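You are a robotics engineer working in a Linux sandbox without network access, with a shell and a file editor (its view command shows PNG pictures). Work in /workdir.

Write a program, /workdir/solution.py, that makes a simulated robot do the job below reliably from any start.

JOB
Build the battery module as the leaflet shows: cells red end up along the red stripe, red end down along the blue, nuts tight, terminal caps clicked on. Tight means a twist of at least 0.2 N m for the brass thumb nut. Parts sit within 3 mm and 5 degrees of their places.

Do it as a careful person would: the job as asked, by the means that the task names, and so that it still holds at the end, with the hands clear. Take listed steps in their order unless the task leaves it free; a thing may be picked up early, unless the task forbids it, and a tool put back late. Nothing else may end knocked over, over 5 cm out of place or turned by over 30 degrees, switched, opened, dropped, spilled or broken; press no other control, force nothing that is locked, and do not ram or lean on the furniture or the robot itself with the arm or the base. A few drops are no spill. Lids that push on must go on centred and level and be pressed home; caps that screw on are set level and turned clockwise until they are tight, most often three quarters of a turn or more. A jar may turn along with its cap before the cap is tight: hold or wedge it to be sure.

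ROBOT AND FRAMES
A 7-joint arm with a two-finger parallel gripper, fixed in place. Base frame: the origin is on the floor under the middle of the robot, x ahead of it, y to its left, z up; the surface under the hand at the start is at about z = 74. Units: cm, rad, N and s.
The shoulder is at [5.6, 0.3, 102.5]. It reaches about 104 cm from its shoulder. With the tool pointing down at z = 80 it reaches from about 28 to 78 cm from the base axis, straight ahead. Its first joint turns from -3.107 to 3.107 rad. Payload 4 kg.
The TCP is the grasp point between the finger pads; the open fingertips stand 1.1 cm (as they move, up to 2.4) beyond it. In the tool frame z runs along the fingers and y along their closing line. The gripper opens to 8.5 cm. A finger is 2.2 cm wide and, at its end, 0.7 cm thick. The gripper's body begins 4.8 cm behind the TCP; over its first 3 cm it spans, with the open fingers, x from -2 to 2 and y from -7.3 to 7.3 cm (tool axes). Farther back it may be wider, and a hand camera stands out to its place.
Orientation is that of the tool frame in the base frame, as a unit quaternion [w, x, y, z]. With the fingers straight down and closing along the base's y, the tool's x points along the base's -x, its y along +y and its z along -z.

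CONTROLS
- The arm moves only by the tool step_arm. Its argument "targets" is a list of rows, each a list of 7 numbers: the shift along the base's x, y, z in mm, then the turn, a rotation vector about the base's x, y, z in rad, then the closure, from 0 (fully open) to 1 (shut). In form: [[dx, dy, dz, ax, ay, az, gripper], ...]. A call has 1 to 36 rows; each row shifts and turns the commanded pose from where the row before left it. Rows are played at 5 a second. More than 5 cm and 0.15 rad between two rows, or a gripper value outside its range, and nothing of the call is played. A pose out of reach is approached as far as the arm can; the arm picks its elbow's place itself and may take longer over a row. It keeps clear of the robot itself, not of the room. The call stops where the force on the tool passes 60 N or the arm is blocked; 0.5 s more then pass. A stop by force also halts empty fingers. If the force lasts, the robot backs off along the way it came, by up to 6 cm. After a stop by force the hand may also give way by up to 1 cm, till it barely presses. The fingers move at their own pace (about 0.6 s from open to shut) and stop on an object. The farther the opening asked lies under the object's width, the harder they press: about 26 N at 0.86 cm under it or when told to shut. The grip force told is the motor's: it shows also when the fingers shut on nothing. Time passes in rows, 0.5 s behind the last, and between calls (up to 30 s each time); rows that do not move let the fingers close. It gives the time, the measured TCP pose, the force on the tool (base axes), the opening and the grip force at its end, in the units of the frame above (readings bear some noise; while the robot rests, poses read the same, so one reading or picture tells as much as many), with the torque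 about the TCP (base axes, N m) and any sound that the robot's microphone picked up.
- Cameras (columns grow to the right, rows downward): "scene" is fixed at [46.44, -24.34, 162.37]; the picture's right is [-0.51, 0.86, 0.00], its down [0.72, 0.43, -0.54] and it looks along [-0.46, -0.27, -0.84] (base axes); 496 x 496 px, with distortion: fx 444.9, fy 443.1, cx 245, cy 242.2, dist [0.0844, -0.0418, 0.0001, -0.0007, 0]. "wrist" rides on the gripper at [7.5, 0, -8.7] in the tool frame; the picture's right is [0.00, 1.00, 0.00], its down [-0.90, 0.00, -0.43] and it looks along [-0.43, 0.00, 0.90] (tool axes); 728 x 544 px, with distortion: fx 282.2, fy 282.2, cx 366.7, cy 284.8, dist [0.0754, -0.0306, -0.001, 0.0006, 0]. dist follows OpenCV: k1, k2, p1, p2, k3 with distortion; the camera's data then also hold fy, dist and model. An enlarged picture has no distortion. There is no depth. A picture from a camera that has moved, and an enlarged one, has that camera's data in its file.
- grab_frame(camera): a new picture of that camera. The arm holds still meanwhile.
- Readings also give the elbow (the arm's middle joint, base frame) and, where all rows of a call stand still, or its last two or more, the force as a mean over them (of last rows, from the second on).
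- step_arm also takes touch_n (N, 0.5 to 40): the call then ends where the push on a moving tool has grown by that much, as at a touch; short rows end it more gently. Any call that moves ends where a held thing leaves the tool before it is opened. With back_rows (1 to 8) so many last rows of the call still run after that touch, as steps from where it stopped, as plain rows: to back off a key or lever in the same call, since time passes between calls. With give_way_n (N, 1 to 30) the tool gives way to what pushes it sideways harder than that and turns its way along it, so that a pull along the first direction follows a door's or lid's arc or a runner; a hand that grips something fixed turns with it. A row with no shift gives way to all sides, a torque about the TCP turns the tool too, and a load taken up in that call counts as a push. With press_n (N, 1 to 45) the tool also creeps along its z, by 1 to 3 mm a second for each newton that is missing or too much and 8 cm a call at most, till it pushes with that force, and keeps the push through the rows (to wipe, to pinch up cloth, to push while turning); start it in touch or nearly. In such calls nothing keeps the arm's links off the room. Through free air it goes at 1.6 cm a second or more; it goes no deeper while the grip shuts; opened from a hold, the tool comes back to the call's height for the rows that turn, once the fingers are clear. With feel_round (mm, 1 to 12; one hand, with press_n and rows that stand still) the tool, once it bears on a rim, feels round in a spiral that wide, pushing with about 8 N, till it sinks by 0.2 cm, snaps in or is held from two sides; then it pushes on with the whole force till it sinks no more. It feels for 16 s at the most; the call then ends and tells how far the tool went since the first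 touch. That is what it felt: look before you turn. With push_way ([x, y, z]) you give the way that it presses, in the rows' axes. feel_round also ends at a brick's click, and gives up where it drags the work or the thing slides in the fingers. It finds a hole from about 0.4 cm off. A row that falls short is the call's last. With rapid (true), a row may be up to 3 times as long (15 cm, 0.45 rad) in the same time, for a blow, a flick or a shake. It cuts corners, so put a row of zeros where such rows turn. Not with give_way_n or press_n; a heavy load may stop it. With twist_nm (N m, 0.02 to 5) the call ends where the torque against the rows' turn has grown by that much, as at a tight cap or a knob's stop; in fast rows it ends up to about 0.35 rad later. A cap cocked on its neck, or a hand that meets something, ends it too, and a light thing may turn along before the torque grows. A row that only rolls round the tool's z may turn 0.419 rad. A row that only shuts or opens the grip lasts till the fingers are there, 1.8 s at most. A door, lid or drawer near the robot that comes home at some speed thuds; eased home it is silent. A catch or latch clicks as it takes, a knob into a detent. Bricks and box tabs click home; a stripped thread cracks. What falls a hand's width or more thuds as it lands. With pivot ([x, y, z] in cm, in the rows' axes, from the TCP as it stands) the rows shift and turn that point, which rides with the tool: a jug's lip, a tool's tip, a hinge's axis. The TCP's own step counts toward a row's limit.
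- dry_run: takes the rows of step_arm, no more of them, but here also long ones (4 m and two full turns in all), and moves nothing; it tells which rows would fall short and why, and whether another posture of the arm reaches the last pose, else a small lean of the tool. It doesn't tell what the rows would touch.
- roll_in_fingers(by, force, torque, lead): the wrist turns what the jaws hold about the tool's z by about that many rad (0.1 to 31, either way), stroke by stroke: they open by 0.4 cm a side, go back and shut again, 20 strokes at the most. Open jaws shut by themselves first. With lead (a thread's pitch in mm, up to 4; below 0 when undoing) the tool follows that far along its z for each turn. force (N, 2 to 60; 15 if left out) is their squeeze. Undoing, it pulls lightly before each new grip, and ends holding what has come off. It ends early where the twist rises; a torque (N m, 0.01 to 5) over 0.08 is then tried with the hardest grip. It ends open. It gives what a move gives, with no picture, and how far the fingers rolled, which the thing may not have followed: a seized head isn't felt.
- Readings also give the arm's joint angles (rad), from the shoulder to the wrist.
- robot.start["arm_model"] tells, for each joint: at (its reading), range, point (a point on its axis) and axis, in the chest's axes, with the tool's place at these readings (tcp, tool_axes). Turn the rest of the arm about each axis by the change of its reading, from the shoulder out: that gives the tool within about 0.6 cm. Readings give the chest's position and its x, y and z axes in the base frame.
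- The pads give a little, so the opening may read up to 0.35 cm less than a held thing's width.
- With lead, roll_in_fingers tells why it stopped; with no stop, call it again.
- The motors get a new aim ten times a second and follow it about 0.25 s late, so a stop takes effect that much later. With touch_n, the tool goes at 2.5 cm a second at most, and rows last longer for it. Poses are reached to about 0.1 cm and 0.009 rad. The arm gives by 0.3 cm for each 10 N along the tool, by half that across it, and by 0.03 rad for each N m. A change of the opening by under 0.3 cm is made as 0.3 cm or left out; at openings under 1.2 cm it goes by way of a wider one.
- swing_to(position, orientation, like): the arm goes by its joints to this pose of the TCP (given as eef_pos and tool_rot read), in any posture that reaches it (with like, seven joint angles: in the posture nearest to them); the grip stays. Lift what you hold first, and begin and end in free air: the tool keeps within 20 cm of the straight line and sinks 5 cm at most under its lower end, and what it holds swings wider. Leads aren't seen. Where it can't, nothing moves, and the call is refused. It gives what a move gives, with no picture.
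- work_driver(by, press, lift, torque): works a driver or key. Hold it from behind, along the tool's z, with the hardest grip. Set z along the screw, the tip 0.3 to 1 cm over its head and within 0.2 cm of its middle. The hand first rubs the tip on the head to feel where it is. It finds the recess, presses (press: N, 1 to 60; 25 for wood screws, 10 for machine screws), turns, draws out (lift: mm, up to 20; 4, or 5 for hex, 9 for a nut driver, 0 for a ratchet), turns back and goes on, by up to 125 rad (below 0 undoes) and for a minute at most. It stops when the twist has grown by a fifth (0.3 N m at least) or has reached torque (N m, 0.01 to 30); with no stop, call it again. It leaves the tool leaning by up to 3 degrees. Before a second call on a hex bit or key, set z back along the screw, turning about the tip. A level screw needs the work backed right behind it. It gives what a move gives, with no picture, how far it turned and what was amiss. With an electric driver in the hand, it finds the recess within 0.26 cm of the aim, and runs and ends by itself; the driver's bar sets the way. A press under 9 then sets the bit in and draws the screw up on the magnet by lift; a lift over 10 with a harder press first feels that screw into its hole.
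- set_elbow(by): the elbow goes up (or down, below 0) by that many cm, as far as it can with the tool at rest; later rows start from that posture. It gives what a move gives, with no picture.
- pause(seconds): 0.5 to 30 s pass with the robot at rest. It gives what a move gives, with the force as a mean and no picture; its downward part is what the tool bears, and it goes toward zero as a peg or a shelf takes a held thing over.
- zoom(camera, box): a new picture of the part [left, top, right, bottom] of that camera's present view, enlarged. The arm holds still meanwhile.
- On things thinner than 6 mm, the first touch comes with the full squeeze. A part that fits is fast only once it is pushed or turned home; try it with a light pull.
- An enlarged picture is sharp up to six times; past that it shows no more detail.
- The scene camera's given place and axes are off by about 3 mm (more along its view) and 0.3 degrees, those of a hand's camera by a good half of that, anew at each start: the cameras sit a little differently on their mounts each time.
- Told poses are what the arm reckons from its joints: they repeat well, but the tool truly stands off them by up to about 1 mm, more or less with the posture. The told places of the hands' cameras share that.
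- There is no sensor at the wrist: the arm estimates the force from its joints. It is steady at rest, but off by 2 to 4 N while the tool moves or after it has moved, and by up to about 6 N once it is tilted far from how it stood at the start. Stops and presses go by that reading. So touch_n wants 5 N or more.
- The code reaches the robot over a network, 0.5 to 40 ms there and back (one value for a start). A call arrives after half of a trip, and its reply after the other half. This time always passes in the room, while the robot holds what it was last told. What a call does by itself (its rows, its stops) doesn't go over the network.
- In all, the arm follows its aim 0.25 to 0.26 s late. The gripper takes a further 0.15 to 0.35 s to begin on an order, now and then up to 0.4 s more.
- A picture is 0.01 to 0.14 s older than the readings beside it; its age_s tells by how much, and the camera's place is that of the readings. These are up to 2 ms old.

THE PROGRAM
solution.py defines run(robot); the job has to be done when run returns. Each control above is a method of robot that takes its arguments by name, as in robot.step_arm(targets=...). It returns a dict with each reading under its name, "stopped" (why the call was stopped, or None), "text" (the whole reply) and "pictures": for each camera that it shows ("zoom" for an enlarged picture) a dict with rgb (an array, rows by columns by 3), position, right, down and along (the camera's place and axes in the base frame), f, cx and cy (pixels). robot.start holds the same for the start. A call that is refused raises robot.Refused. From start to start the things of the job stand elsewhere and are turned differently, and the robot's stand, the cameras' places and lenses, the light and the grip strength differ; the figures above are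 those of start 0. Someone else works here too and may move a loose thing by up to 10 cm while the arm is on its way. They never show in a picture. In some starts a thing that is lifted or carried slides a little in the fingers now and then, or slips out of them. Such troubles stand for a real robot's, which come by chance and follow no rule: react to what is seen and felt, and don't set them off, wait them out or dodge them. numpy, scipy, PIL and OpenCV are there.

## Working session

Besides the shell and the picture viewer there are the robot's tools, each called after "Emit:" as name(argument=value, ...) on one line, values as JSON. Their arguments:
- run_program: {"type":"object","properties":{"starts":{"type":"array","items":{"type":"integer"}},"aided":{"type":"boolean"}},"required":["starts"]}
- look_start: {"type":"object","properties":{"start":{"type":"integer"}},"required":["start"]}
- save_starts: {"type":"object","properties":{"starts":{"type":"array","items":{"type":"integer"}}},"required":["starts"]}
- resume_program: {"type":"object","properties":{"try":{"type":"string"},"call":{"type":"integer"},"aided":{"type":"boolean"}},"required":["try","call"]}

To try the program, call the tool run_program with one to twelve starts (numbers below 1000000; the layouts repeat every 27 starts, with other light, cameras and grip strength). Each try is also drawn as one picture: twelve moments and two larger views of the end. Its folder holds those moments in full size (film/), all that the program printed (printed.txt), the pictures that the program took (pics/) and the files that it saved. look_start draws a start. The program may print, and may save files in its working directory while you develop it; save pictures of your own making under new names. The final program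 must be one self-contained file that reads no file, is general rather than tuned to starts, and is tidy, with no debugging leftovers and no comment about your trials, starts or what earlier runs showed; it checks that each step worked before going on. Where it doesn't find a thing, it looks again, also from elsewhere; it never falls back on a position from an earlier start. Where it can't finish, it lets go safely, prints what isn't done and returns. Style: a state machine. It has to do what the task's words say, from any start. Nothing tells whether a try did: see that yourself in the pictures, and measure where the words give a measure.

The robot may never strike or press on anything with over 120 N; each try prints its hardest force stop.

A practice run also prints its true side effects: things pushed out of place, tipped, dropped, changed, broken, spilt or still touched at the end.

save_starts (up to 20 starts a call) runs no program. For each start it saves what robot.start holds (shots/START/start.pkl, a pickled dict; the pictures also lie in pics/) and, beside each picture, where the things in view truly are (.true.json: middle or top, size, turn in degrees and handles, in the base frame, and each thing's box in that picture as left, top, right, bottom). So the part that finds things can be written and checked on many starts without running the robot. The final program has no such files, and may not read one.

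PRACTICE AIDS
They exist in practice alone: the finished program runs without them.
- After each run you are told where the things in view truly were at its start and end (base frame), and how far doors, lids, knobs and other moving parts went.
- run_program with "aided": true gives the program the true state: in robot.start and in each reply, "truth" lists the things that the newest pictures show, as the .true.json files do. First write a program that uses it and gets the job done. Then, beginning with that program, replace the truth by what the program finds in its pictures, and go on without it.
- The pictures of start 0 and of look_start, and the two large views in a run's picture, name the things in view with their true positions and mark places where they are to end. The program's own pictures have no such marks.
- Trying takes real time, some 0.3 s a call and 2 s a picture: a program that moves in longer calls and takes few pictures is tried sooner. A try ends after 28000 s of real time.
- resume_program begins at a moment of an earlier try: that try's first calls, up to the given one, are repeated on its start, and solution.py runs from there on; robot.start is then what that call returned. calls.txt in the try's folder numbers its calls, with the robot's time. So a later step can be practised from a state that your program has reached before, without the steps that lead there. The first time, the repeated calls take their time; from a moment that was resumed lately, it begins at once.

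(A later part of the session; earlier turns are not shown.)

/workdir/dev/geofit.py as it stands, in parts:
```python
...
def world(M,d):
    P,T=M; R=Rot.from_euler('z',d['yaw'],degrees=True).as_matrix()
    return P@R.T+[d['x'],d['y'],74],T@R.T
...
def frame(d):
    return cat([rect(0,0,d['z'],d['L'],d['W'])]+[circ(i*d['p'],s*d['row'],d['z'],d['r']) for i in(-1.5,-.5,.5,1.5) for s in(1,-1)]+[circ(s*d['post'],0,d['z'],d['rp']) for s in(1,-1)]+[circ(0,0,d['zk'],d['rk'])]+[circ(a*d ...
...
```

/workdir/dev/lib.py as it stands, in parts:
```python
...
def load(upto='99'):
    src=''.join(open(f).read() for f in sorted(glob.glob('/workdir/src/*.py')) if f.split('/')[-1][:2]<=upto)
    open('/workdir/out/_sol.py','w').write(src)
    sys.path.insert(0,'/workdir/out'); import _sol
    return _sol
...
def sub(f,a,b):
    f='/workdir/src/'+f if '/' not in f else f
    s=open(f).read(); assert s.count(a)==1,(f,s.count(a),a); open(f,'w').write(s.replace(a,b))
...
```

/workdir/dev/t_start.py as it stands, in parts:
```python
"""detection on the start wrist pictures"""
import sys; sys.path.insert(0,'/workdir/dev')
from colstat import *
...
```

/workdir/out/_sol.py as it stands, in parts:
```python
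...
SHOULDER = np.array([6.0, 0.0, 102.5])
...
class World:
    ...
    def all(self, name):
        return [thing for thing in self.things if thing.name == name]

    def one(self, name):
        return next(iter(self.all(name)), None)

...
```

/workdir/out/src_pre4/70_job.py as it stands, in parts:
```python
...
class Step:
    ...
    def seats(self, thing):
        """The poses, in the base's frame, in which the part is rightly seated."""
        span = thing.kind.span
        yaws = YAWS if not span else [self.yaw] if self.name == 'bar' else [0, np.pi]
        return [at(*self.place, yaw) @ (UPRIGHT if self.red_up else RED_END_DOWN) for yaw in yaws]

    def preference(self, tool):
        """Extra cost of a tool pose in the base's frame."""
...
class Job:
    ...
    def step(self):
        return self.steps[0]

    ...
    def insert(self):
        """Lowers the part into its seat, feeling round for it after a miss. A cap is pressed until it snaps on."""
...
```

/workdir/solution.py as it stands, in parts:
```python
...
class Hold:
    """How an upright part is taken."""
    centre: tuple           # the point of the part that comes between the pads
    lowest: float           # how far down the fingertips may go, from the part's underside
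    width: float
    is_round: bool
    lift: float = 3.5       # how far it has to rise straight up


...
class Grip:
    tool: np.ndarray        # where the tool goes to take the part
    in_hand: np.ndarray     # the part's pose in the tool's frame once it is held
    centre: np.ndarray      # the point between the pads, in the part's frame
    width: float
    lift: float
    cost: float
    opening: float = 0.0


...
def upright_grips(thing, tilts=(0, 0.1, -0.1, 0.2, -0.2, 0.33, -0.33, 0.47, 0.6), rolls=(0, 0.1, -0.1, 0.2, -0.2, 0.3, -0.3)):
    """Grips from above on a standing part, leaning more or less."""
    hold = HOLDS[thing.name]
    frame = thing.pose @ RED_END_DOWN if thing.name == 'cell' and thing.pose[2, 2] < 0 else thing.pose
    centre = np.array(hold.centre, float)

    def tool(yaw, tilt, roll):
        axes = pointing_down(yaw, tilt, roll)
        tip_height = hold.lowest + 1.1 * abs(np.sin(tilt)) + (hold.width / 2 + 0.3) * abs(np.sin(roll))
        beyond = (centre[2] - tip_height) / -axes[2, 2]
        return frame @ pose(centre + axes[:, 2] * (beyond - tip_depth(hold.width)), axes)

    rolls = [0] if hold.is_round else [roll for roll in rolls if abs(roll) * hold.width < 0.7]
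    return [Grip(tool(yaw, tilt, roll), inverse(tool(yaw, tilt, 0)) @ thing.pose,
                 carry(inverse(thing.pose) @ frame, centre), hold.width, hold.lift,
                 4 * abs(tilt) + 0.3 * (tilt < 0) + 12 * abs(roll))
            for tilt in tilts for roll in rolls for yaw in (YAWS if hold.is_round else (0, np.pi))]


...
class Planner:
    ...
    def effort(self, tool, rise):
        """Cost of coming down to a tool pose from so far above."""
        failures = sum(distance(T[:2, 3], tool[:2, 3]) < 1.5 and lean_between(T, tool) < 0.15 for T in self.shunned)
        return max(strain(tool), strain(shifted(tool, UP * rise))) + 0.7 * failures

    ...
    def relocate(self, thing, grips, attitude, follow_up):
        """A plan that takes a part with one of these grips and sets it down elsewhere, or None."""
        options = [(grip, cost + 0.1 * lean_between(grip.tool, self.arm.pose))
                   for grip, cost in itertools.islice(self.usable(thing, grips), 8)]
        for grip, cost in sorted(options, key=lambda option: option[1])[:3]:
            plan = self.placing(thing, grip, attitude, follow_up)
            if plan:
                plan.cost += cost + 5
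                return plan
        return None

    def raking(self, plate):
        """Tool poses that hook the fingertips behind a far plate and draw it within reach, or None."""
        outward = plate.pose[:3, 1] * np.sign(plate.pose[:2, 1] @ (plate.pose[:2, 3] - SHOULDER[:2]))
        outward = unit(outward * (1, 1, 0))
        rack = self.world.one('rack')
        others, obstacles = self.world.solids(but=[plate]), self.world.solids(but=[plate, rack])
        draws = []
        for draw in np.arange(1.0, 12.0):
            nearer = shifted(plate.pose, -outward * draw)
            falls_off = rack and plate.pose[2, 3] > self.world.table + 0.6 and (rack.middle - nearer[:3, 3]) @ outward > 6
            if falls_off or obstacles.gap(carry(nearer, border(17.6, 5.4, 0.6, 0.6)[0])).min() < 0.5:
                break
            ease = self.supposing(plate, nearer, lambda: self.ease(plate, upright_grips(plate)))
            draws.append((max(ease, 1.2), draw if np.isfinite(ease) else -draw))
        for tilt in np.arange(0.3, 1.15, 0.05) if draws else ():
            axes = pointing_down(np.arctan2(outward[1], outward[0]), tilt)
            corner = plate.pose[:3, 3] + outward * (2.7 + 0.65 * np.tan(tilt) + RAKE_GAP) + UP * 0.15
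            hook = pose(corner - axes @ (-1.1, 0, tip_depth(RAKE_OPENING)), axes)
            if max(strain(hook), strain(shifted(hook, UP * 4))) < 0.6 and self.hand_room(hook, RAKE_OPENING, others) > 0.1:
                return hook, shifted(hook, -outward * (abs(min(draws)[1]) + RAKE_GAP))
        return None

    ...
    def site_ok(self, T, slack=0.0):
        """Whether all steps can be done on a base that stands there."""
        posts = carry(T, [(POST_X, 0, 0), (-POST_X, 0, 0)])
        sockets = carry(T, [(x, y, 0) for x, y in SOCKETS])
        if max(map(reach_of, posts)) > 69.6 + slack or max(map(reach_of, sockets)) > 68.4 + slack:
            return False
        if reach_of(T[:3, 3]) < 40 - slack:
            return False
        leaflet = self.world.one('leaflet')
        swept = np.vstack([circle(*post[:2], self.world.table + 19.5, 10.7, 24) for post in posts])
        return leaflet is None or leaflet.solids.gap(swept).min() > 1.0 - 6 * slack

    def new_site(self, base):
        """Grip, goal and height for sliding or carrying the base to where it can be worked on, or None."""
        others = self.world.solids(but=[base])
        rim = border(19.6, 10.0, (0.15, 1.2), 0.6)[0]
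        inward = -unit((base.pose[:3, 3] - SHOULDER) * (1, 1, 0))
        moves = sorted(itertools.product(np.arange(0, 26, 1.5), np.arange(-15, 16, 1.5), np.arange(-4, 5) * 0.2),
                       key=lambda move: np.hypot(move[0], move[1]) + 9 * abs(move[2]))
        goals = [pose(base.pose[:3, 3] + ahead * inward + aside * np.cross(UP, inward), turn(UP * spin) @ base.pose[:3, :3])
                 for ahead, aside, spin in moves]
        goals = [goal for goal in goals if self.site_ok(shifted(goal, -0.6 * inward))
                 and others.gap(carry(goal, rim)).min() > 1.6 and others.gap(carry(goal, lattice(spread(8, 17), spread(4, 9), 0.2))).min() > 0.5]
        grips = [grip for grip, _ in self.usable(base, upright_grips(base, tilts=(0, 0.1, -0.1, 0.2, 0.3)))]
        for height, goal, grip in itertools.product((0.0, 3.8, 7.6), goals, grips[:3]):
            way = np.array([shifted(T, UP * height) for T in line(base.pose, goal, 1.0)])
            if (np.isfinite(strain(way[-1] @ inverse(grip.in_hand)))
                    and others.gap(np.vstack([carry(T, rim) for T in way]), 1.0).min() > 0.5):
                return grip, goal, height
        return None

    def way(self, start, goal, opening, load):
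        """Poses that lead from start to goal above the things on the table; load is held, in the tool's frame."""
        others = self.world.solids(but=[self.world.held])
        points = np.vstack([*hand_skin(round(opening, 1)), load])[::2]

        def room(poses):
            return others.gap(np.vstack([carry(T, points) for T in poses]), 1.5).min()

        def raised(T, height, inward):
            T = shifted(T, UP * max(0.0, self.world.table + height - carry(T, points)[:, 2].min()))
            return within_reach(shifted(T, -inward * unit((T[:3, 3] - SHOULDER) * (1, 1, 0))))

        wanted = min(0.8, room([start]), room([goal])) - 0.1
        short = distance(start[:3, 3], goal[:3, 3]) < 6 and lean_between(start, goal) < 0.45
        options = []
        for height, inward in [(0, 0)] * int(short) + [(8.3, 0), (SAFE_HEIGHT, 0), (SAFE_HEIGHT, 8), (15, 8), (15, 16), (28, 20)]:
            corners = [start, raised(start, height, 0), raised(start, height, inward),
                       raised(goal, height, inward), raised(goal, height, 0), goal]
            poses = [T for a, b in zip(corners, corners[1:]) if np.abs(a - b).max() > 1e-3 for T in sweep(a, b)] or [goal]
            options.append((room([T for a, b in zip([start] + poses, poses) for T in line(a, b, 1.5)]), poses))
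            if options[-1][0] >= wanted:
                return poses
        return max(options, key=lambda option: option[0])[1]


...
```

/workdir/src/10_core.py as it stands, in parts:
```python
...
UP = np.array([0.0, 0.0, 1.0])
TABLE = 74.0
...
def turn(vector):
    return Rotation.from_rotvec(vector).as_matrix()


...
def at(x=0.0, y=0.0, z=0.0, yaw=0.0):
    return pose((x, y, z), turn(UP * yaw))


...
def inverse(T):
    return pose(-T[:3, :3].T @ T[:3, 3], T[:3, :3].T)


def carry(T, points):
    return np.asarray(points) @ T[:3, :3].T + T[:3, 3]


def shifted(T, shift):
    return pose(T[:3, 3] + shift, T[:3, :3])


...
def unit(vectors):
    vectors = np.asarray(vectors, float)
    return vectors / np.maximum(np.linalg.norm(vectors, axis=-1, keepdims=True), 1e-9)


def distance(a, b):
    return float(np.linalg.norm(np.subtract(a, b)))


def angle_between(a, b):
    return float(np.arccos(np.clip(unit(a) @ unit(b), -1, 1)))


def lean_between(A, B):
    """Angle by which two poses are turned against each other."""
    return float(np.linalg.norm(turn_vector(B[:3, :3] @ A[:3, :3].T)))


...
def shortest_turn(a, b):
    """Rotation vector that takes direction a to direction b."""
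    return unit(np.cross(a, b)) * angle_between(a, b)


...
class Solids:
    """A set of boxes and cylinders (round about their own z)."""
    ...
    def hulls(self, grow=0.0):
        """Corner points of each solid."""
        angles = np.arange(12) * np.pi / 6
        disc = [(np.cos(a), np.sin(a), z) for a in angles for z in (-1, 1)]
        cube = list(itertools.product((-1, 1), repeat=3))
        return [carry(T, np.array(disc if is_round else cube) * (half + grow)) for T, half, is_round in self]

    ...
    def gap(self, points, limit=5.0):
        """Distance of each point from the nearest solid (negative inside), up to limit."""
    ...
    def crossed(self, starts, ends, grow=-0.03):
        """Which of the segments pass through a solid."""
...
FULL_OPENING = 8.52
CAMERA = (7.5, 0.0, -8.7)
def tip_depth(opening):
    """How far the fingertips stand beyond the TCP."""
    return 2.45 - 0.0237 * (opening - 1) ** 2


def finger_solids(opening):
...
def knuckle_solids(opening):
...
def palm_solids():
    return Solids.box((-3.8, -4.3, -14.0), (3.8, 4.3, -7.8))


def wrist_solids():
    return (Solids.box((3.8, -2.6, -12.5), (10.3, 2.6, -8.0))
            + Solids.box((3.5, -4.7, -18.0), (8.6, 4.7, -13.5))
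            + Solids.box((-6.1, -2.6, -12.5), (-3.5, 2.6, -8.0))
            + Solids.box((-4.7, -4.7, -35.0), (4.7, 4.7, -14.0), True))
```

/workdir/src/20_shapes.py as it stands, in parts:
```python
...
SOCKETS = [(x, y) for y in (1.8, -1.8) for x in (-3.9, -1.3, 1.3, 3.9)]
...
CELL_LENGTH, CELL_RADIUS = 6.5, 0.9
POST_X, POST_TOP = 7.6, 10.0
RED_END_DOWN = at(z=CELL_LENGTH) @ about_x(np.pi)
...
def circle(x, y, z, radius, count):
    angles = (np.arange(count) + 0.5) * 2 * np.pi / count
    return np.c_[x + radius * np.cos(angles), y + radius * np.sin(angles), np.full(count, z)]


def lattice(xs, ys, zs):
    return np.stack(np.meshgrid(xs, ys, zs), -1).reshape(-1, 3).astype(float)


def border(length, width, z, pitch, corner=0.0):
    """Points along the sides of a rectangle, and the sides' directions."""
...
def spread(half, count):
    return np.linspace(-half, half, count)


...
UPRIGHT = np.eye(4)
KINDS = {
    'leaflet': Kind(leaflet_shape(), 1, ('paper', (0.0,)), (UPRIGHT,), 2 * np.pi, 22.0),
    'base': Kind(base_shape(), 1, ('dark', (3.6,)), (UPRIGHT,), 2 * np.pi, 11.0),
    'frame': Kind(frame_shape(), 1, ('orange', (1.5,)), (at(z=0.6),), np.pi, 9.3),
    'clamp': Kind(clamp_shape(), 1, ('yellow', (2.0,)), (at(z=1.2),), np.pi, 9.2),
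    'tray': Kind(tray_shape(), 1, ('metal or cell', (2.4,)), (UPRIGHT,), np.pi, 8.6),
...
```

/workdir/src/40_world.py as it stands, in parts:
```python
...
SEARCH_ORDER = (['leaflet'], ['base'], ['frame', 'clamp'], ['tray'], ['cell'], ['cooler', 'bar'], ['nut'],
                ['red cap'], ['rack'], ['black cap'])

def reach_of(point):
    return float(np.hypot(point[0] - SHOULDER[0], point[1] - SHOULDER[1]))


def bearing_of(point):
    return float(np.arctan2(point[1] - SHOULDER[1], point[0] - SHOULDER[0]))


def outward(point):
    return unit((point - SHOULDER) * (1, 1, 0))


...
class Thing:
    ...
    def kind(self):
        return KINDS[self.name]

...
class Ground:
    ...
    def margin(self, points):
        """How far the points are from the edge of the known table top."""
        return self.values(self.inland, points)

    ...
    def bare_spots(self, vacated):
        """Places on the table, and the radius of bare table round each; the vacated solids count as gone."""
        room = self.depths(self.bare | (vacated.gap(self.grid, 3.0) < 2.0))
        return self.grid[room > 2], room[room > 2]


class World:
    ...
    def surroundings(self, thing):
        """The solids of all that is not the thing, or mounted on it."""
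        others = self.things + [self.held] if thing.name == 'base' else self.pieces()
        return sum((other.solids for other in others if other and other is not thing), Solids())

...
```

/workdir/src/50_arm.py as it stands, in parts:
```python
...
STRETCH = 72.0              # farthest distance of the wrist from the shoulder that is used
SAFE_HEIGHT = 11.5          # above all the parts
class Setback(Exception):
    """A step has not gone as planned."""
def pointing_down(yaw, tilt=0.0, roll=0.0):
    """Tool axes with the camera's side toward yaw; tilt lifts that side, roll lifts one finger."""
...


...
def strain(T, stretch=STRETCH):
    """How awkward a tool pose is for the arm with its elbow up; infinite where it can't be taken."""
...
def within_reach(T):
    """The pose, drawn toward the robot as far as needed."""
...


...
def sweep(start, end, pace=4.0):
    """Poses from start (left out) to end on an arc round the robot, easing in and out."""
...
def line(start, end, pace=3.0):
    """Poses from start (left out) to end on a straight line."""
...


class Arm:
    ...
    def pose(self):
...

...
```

```bash
cd /workdir; cat > src/60_plan.py <<'E'


# ---------------------------------------------------------------- grips

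@dataclass(frozen=True)
class Hold:
    """How an upright part is taken."""
    centre: tuple           # the point of the part that comes between the pads
    lowest: float           # how far down the fingertips may go, from the part's underside
    width: float
    is_round: bool
    lift: float = 3.5       # how far it has to rise straight up


HOLDS = {
    'base': Hold((0, 0, 2.6), 1.5, 6.2, False, 0.5),
    'cooler': Hold((0, 0, 1.6), 0.6, 1.6, False),
    'cell': Hold((0, 0, 5.8), 4.95, 1.8, True, 7.2),
    'frame': Hold((0, 0, 2.2), 1.25, 1.7, True),
    'bar': Hold((2.6, 0, 1.1), 0.5, 1.2, True),
    'clamp': Hold((0, 0, 0.45), 0.1, 5.4, False),
    'nut': Hold((0, 0, 0.9), 0.25, 2.6, True),
    'red cap': Hold((0, 0, 0.9), 0.25, 1.5, True),
    'black cap': Hold((0, 0, 0.9), 0.25, 1.5, True),
}


@dataclass(frozen=True)
class Handle:
    """Two opposite sides of a part that the pads can take, however it lies."""
    low: tuple              # corners of the area of contact, drawn midway between the two sides
    high: tuple
    width: float
    across: tuple = ()      # the closing direction; without one, any at right angles to the part's z
    floor: float = -99.0    # height on the part that the fingertips have to stay above

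    def points(self, pitch):
        counts = np.maximum(np.ceil(np.subtract(self.high, self.low) / pitch), 1)
        return self.low + lattice(*((np.arange(n) + 0.5) / n for n in counts)) * np.subtract(self.high, self.low)

    def closings(self, down):
        """The closing directions that are about level when gravity points this way."""
        angles = np.arctan2(down[1], down[0]) + YAWS
        round_about = np.c_[np.cos(angles), np.sin(angles), 0 * angles]
        ways = np.outer((1, -1), self.across) if self.across else round_about
        return ways[np.abs(ways @ down) < 0.65]


HANDLES = {
    'cooler': (Handle((-4.8, 0, 0.1), (4.8, 0, 2.5), 1.6, (0, 1, 0)),
               Handle((-4.8, -0.6, 1.3), (4.8, 0.6, 1.3), 2.6, (0, 0, 1))),
    'cell': (Handle((0, 0, 0), (0, 0, CELL_LENGTH), 1.8), Handle((-0.3, -0.3, 3.25), (0.3, 0.3, 3.25), 6.5, (0, 0, 1))),
    'frame': (Handle((0, 0, 1.1), (0, 0, 3.1), 1.7, floor=1.0), Handle((-8, 0, 0), (8, 0, 0.9), 6.0, (0, 1, 0))),
    'bar': (Handle((2.6, 0, 0.4), (2.6, 0, 1.5), 1.2, floor=0.35), Handle((-5, 0, 0), (5, 0, 0.3), 1.55, (0, 1, 0))),
    'clamp': (Handle((-8, 0, 0), (8, 0, 0.8), 5.4, (0, 1, 0)),),
    'nut': (Handle((0, 0, 0.5), (0, 0, 1.3), 2.6), Handle((-0.6, -0.6, 0.7), (0.6, 0.6, 0.7), 1.4, (0, 0, 1))),
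    'red cap': (Handle((0, 0, 0), (0, 0, 1.35), 1.5),),
    'black cap': (Handle((0, 0, 0), (0, 0, 1.35), 1.5),),
}
YAWS = np.arange(24) * np.pi / 12
TILTS = np.radians([0, 18, -18, 35, -35, 45, -45, 55, -55])
ROUND_SIDE = None
DROP = 0.4                  # how far a part may fall when it is let go over the table
WRIST_SKIN = (palm_solids() + wrist_solids()).skin(1.6)
WRIST_CORNERS = np.vstack((palm_solids() + wrist_solids()).hulls())


@dataclass
class Grip:
    tool: np.ndarray        # where the tool goes to take the part
    in_hand: np.ndarray     # the part's pose in the tool's frame once it is held
    centre: np.ndarray      # the point between the pads, in the part's frame
    side: np.ndarray        # the part's direction that is to point down when it is let go
    width: float
    lift: float
    cost: float
    opening: float = 0.0
    way: tuple = (0, 0, 1)  # the direction from which the hand comes, and in which it leaves


@functools.lru_cache(maxsize=None)
def hand_skin(opening):
    return finger_solids(opening).skin(0.45), np.vstack([knuckle_solids(opening).skin(1.1), WRIST_SKIN])


def upright_grips(thing, tilts=(0, 0.1, -0.1, 0.2, -0.2, 0.33, -0.33, 0.47, 0.6)):
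    """Grips from above on a standing part, leaning more or less."""
    hold = HOLDS[thing.name]
    flip = RED_END_DOWN if thing.name == 'cell' and thing.pose[2, 2] < 0 else UPRIGHT
    centre = np.array(hold.centre, float)

    def tool(yaw, tilt, roll):
        axes = pointing_down(yaw, tilt, roll)
        tip_height = hold.lowest + 1.1 * abs(np.sin(tilt)) + (hold.width / 2 + 0.3) * abs(np.sin(roll))
        beyond = (centre[2] - tip_height) / -axes[2, 2]
        return flip @ pose(centre + axes[:, 2] * (beyond - tip_depth(hold.width)), axes)

    rolls = [0] if hold.is_round else [roll for roll in np.arange(-3, 4) / 10 if abs(roll) * hold.width < 0.7]
    return [Grip(thing.pose @ tool(yaw, tilt, roll), inverse(tool(yaw, tilt, 0)), carry(flip, centre), -flip[:3, 2],
                 hold.width, hold.lift, 4 * abs(tilt) + 0.3 * (tilt < 0) + 12 * abs(roll))
            for tilt in tilts for roll in rolls for yaw in (YAWS if hold.is_round else (0, np.pi))]


def attitudes(name, upright=True):
    """Groups of the sides with which a part can be set down: first the right one, then one new grip from it, then two.

    A flat part that lies upside down is leant on its end, to fall the right way.
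    """
    if name == 'cooler':
        return [-UP], [(1, 0, 0), (-1, 0, 0)], [(0, 1, 0), (0, -1, 0), UP]
    if KINDS[name].span:
        return [-UP], [(0.966, 0, -0.259), (-0.966, 0, -0.259)], [UP]
    return ([-UP], [ROUND_SIDE], [UP])[::1 if upright else -1]


def facing(sides, direction):
    """Of these sides of a part, the one that lies nearest to a direction."""
    return max((unit(direction * (1, 1, 0) if side is ROUND_SIDE else side) for side in sides), key=direction.dot)


def fingertip_places(handle, axes, floors):
    """Places for the fingertips on a handle, drawn back behind each floor (a normal and a distance along it)."""
    tips = handle.points(1.4) + axes[:, 2]
    for normal, limit in floors * 6:
        corner = np.abs(normal @ axes[:, :2]) @ (1.1, handle.width / 2 + 0.5)
        back = normal - (normal @ axes[:, 1]) * axes[:, 1]
        tips -= np.outer(np.maximum(tips @ normal + corner + 0.16 - limit, 0), back / max(back @ back, 0.1))
    return tips


def pinches(thing, sides):
    """Grips on a part in any attitude with which it can be set down on one of these sides."""
    shape, down, grips = thing.kind.shape, -thing.pose[2, :3], []
    for handle in HANDLES[thing.name]:
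        contact = handle.points(0.1)
        for y, tilt in itertools.product(handle.closings(down), TILTS):
            z = turn(y * tilt) @ unit(down - (down @ y) * y)
            axes, side = np.column_stack([np.cross(y, z), y, z]), facing(sides, z)
            if side @ z < 0.55 or abs(side @ y) > 0.3:
                continue
            underside = (shape.skin @ side).max()
            floors = [(side, underside + DROP), (-UP, -handle.floor), (down, (shape.skin @ down).max())]
            for tip in fingertip_places(handle, axes, floors):
                tool, local = pose(tip - z * tip_depth(handle.width), axes), (contact - tip) @ axes
                touched = contact[(np.abs(local[:, 0]) < 1.1) & (local[:, 2] < 0) & (local[:, 2] > -2.5)]
                if len(touched) < 4 or (carry(tool, WRIST_CORNERS) @ side).max() > underside - 0.4:
                    continue
                fall = max(0.0, tip @ side + 1.1 * abs(side @ axes[:, 0]) - underside)
                cost = (1.5 * (angle_between(z, down) ** 2 + angle_between(z, side) ** 2) + 5 * abs(y @ down) + 3 * fall
                        + 0.7 / min(np.ptp(touched, axis=0).max(), 2.0) + 0.4 / np.ptp(touched @ z + touched[:, 2] * 0 + 0) ** 0
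                        + 0.12 * distance(touched.mean(0), shape.solids.poses[0, :3, 3]))
                grips.append(Grip(thing.pose @ tool, inverse(tool), touched.mean(0), side, handle.width,
                                  max(HOLDS[thing.name].lift, 5.0), cost))
    return grips


# ---------------------------------------------------------------- plans

RAKE_OPENING = 6.0
RAKE_GAP = 0.5              # between the fingers and the plate as they come down behind it


@dataclass
class Plan:
    thing: Thing
    grip: Grip
    goal: np.ndarray        # where the part is to go: in the base's frame if it is mounted
    mounts: bool
    cost: float


def supposing(thing, T, test):
    """The outcome of a test with the thing imagined set down at another pose."""
    present = thing.pose, thing.askew
    thing.pose, thing.askew = T, False
    try:
        return test()
    finally:
        thing.pose, thing.askew = present


def hand_room(tool, opening, solids, own=Solids()):
    """Least gap between the hand and the table or the solids. Its upper part wants more, also from its own load."""
    fingers, upper = (carry(tool, points) for points in hand_skin(round(opening, 1)))
    if fingers[:, 2].min() < TABLE + 0.05:
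        return -1.0
    return min(solids.gap(fingers, 2.0).min(), (solids + own).gap(upper, 2.4).min() - 0.4,
               upper[:, 2].min() - TABLE - 0.2)


def crowding(room):
    return np.inf if room < 0.08 else 0.5 / (room + 0.15)


def way_out(thing, grip, others):
    """Cost and direction of the better way to an askew part and back: from above, or along the fingers."""
    options = []
    for way, penalty in ((UP, 0.0), (-grip.tool[:3, 2], 0.3)):
        shifts = np.outer((0.8, 1.6, 3.0, 5.0), way)
        room = min(hand_room(shifted(grip.tool, shift), grip.opening, others) for shift in shifts)
        clash = max(0.0, -others.gap(thing.skin + shifts[:, None]).min())
        options.append((crowding(room) + 6 * clash + penalty, tuple(way)))
    return min(options)


class Planner:
    def __init__(self, world, arm):
        self.world, self.arm = world, arm
        self.shunned = []           # tool poses at which the present step has gone wrong
        self.visited = []           # places from which the camera has looked closely in this step

    def overhang(self, tool):
        return self.world.ground.overhang(carry(tool, WRIST_CORNERS))

    def effort(self, tool, rise):
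        """Cost of coming down to a tool pose from so far above."""
        failures = sum(distance(T[:2, 3], tool[:2, 3]) < 1.5 and lean_between(T, tool) < 0.15 for T in self.shunned)
        return max(strain(tool), strain(shifted(tool, UP * rise))) + 0.7 * failures + self.overhang(tool)

    # ---- taking and mounting

    def usable(self, thing, grips):
        """The grips that the arm can take without touching anything else, with their costs; the likeliest first."""
        others = self.world.solids(but=[thing])
        for grip in grips:
            grip.cost += self.effort(grip.tool, grip.lift)
        for grip in sorted((grip for grip in grips if np.isfinite(grip.cost)), key=lambda grip: grip.cost):
            options = []
            for play, penalty in ((1.4, 0.0), (0.7, 0.5)):
                opening = grip.width + play
                tool = shifted(grip.tool, grip.tool[:3, 2] * min(0.0, tip_depth(grip.width) - tip_depth(opening)))
                options.append((crowding(hand_room(tool, opening, others, thing.solids)) + penalty, opening))
                if options[0][0] < 0.8:
                    break
            cost, grip.opening = min(options)
            if thing.askew and np.isfinite(cost):
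                detour, grip.way = way_out(thing, grip, others)
                cost += detour
            if np.isfinite(cost):
                hidden = others.crossed(carry(thing.pose, thing.kind.shape.edges[::6, :3]), carry(grip.tool, CAMERA))
                yield grip, grip.cost + cost + 2.0 * hidden.mean() ** 2

    def ease(self, thing, grips):
        """Cost of the likeliest of these grips; infinite if none can be taken."""
        return next((cost for _, cost in self.usable(thing, grips)), np.inf)

    def mount(self, thing, step):
        """The best grip and seat for mounting a part that stands the right way up, or None."""
        base = self.world.one('base')
        others = self.world.solids(but=[thing])
        costs, best = {}, None
        for grip, cost in self.usable(thing, upright_grips(thing)):
            if best and grip.cost + 0.4 > best.cost:
                break
            cost += 0.1 * lean_between(grip.tool, self.arm.pose)
            for seat in step.seats(thing):
                tool = base.pose @ seat @ inverse(grip.in_hand)
                key = np.round(tool, 2).tobytes()
                if key not in costs:
                    costs[key] = (self.effort(tool, SAFE_HEIGHT - 0.7 - step.place[2])
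                                  + step.preference(inverse(base.pose) @ tool))
                    if np.isfinite(costs[key]):
                        costs[key] += crowding(hand_room(tool, grip.width + 0.5, others))
                total = cost + costs[key]
                if np.isfinite(total) and (best is None or total < best.cost):
                    best = Plan(thing, grip, seat, True, total)
        return best

    # ---- setting down

    def free_spots(self, thing, others):
        """Places on the bare table, well within reach, with room round them; the best first."""
        ground = self.world.ground
        spots, room = ground.bare_spots(thing.solids)
        if not len(spots):
            return
        room = np.minimum(room, others.gap(spots + 0.2 * UP, 14.0))
        merit = (np.minimum(room, thing.kind.radius + 10) + 0.3 * np.minimum(ground.margin(spots), 18)
                 - 0.1 * np.linalg.norm(spots - thing.middle, axis=1))
        reach = np.linalg.norm(spots[:, :2] - SHOULDER[:2], axis=1)
        merit[(room < min(thing.kind.radius, 4.0) + 2.5) | (reach < 36) | (reach > 64)] = -np.inf
        while np.isfinite(merit.max()):
            spot = spots[np.argmax(merit)]
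            merit[np.linalg.norm(spots - spot, axis=1) < 5] = -np.inf
            yield spot

    def placings(self, thing, grip):
        """Poses in which a part that is held with this grip can be let go on the table, with their costs."""
        others, skin = self.world.solids(but=[thing]), thing.kind.shape.skin
        level = turn(shortest_turn(grip.in_hand[:3, :3] @ grip.side, UP)) @ grip.in_hand[:3, :3]
        tips = carry(inverse(grip.in_hand), hand_skin(round(grip.width, 1))[0])
        height = max((skin @ grip.side).max(), (tips @ grip.side).max() + 0.1)
        for spot in itertools.islice(self.free_spots(thing, others), 14):
            options = []
            for yaw in bearing_of(spot) + YAWS:
                axes = pointing_down(yaw) @ level
                part = pose(spot + UP * height - axes @ skin.mean(0) * (1, 1, 0), axes)
                tool = part @ inverse(grip.in_hand)
                if self.overhang(tool) < 1:
                    options.append((self.effort(tool, 8) + 0.15 * lean_between(tool, grip.tool), tool, part))
            clear = ((part, effort) for effort, tool, part in sorted(options, key=lambda option: option[0])
                     if effort < 3 and others.gap(carry(part, skin)).min() > 1.5
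                     and hand_room(tool, grip.width + 1.0, others) > 0.3)
            yield from itertools.islice(clear, 0, 12, 3)

    def relocate(self, thing, grips, follow_up):
        """A plan that takes a part with one of these grips and sets it down elsewhere, or None.

        follow_up gives the cost of going on with the part from the place that it is imagined at.
        """
        options = [(grip, cost + 0.1 * lean_between(grip.tool, self.arm.pose))
                   for grip, cost in itertools.islice(self.usable(thing, grips), 12)]
        for grip, cost in sorted(options, key=lambda option: option[1])[:3]:
            plans = (Plan(thing, grip, goal, False, cost + effort + 5 + supposing(thing, goal, follow_up))
                     for goal, effort in itertools.islice(self.placings(thing, grip), 16))
            plans = list(itertools.islice((plan for plan in plans if np.isfinite(plan.cost)), 5))
            if plans:
                return min(plans, key=lambda plan: plan.cost)
        return None

    def righting(self, thing, upright, follow_up):
        """A plan that sets a part down the right way up, else as few grips away from that as it can, or None."""
        for sides in attitudes(thing.name, upright):
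            plan = self.relocate(thing, pinches(thing, sides), follow_up)
            if plan:
                return plan

            def follow_up(better=sides):
                return self.ease(thing, pinches(thing, better))
        return None

    def setting_aside(self, held, grip, upright):
        """A plan that sets the held part down in the best attitude that its grip allows, or None."""
        along = grip.in_hand[2, :3]
        for side in [facing(sides, along) for sides in attitudes(held.name, upright)] + [along]:
            if side @ along > 0.5:
                for goal, effort in self.placings(held, replace(grip, side=side)):
                    return Plan(held, replace(grip, side=side), goal, False, effort)
        return None

    # ---- bringing things within reach

    def raking(self, plate):
        """Tool poses that hook the fingertips behind a far plate and draw it within reach, or None."""
        away = unit(plate.pose[:3, 1] * (1, 1, 0)) * np.sign(plate.pose[:3, 1] @ outward(plate.middle))
        rack = self.world.one('rack')
        others, obstacles = self.world.solids(but=[plate]), self.world.solids(but=[plate, rack])
        draws = []
        for draw in np.arange(1.0, 12.0):
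            nearer = shifted(plate.pose, -away * draw)
            falls_off = rack and plate.pose[2, 3] > TABLE + 0.6 and (rack.middle - nearer[:3, 3]) @ away > 6
            if falls_off or obstacles.gap(carry(nearer, border(17.6, 5.4, 0.6, 0.6)[0])).min() < 0.5:
                break
            ease = supposing(plate, nearer, lambda: self.ease(plate, upright_grips(plate)))
            draws.append((max(ease, 1.2), draw if np.isfinite(ease) else -draw))
        for tilt in np.arange(0.3, 1.15, 0.05) if draws else ():
            axes = pointing_down(np.arctan2(away[1], away[0]), tilt)
            corner = plate.pose[:3, 3] + away * (2.7 + 0.65 * np.tan(tilt) + RAKE_GAP) + UP * 0.15
            hook = pose(corner - axes @ (-1.1, 0, tip_depth(RAKE_OPENING)), axes)
            if max(strain(hook), strain(shifted(hook, UP * 4))) < 0.6 and hand_room(hook, RAKE_OPENING, others) > 0.1:
                return hook, shifted(hook, -away * (abs(min(draws)[1]) + RAKE_GAP))
        return None

    def site_ok(self, T):
        """Whether all steps can be done on a base that stands there."""
        posts = carry(T, [(POST_X, 0, 0), (-POST_X, 0, 0)])
        sockets = carry(T, [(x, y, 0) for x, y in SOCKETS])
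        if max(map(reach_of, posts)) > 69.6 or max(map(reach_of, sockets)) > 68.4 or reach_of(T[:3, 3]) < 40:
            return False
        swept = np.vstack([circle(*post[:2], TABLE + 19.5, 10.7, 24) for post in posts])
        return all(leaflet.solids.gap(swept).min() > 1.0 for leaflet in self.world.all('leaflet'))

    def new_site(self, base):
        """Grip, goal and height for sliding or carrying the base to where it can be worked on, or None."""
        others, away = self.world.surroundings(base), outward(base.middle)
        rim, floor = border(19.6, 10.0, (0.15, 1.2), 0.6)[0], lattice(spread(8, 17), spread(4, 9), 0.2)

        def free(goal):
            return (self.site_ok(shifted(goal, 0.6 * outward(goal[:3, 3])))
                    and self.world.ground.margin(carry(goal, rim)).min() > 5
                    and others.gap(carry(goal, rim)).min() > 1.6 and others.gap(carry(goal, floor)).min() > 0.5)

        moves = sorted(itertools.product(np.arange(-12, 40, 1.5), np.arange(-36, 37, 1.5), np.arange(-8, 9) * 0.2),
                       key=lambda move: np.hypot(move[0], move[1]) + 9 * abs(move[2]))
        goals = (shifted(base.pose @ at(yaw=spin), aside * np.cross(UP, away) - inward * away)
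                 for inward, aside, spin in moves)
        goals = list(itertools.islice(filter(free, goals), 60))
        grips = [grip for grip, _ in self.usable(base, upright_grips(base, tilts=(0, 0.1, -0.1, 0.2, 0.3)))]
        for height, goal, grip in itertools.product((0.0, 3.8, 7.6), goals, grips[:4]):
            way = [shifted(T, UP * height) for T in line(base.pose, goal, 1.0)]
            if (all(np.isfinite(strain(T @ inverse(grip.in_hand), STRETCH + 1)) for T in way)
                    and others.gap(np.vstack([carry(T, rim) for T in way]), 1.0).min() > 0.5):
                return grip, goal, height
        return None

    # ---- moving and looking

    def vantage(self, points, but=()):
        """The tool pose from which the camera sees these points best, and otherwise than before."""
        middle, blockers, solids = points.mean(0), self.world.solids(but), self.world.solids()
        back = 7.0 + 1.2 * np.linalg.norm(points - middle, axis=1).max()
        options = []
        for yaw, tilt, more in itertools.product(bearing_of(middle) + YAWS[::2], (-0.2, 0.25, 0.6, 0.9), (0, 5, 12)):
            axes = pointing_down(yaw, tilt)
            tool = within_reach(pose(middle - axes @ (3, 0, back + more), axes))
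            sight = middle - carry(tool, CAMERA)
            alike = sum(max(0.0, 1 - angle_between(sight, middle - eye)) for eye in self.visited
                        if distance(middle, eye) < 2 * np.linalg.norm(sight))
            options.append((self.effort(tool, 0) + 0.06 * np.linalg.norm(sight) + 1.5 * alike + 0.4 * abs(tilt - 0.4)
                            + 3 * max(0.0, angle_between(sight, axes @ (-0.3, 0, 1)) - 0.3)
                            + 0.1 * lean_between(tool, self.arm.pose)
                            + 3 * blockers.crossed(points, middle - sight).mean(), tool))
        for cost, tool in sorted(options, key=lambda option: option[0]):
            if np.isfinite(cost) and hand_room(tool, FULL_OPENING, solids) > 1.5:
                self.visited.append(carry(tool, CAMERA))
                return tool
        raise Setback('there is no place to look from')

    def way(self, start, goal, opening, load):
        """Poses that lead from start to goal above the things on the table; load is held, in the tool's frame."""
        others = self.world.solids(but=[self.world.held])
        points = np.vstack([*hand_skin(round(opening, 1)), load])[::2]

        def room(poses):
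            return others.gap(np.vstack([carry(T, points) for T in poses]), 1.5).min()

        def raised(T, height, inward):
            T = shifted(T, UP * max(0.0, TABLE + height - carry(T, points)[:, 2].min()))
            return within_reach(shifted(T, -inward * outward(T[:3, 3])))

        wanted = min(0.8, room([start]), room([goal])) - 0.1
        short = distance(start[:3, 3], goal[:3, 3]) < 6 and lean_between(start, goal) < 0.45
        detours = [(0, 0)] * int(short) + [(8.3, 0), (SAFE_HEIGHT, 0), (SAFE_HEIGHT, 8), (15, 8), (15, 16), (28, 20)]
        options = []
        for height, inward in detours:
            corners = [start, raised(start, height, 0), raised(start, height, inward),
                       raised(goal, height, inward), raised(goal, height, 0), goal]
            legs = [sweep(a, b) for a, b in zip(corners, corners[1:]) if np.abs(a - b).max() > 1e-3]
            poses = sum(legs, []) or [goal]
            options.append((room([T for a, b in zip([start] + poses, poses) for T in line(a, b, 1.5)]), poses))
            if options[-1][0] >= wanted:
                return poses
        return max(options, key=lambda option: option[0])[1]
E
python - <<'E'
import sys; sys.path.insert(0,'/workdir/dev')
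from lib import *
sub('60_plan.py'," + 0.7 / min(np.ptp(touched, axis=0).max(), 2.0) + 0.4 / np.ptp(touched @ z + touched[:, 2] * 0 + 0) ** 0\n"," + 0.7 / min(np.ptp(touched, axis=0).max(), 2.0)\n")
E
```

```text
(no output)
```

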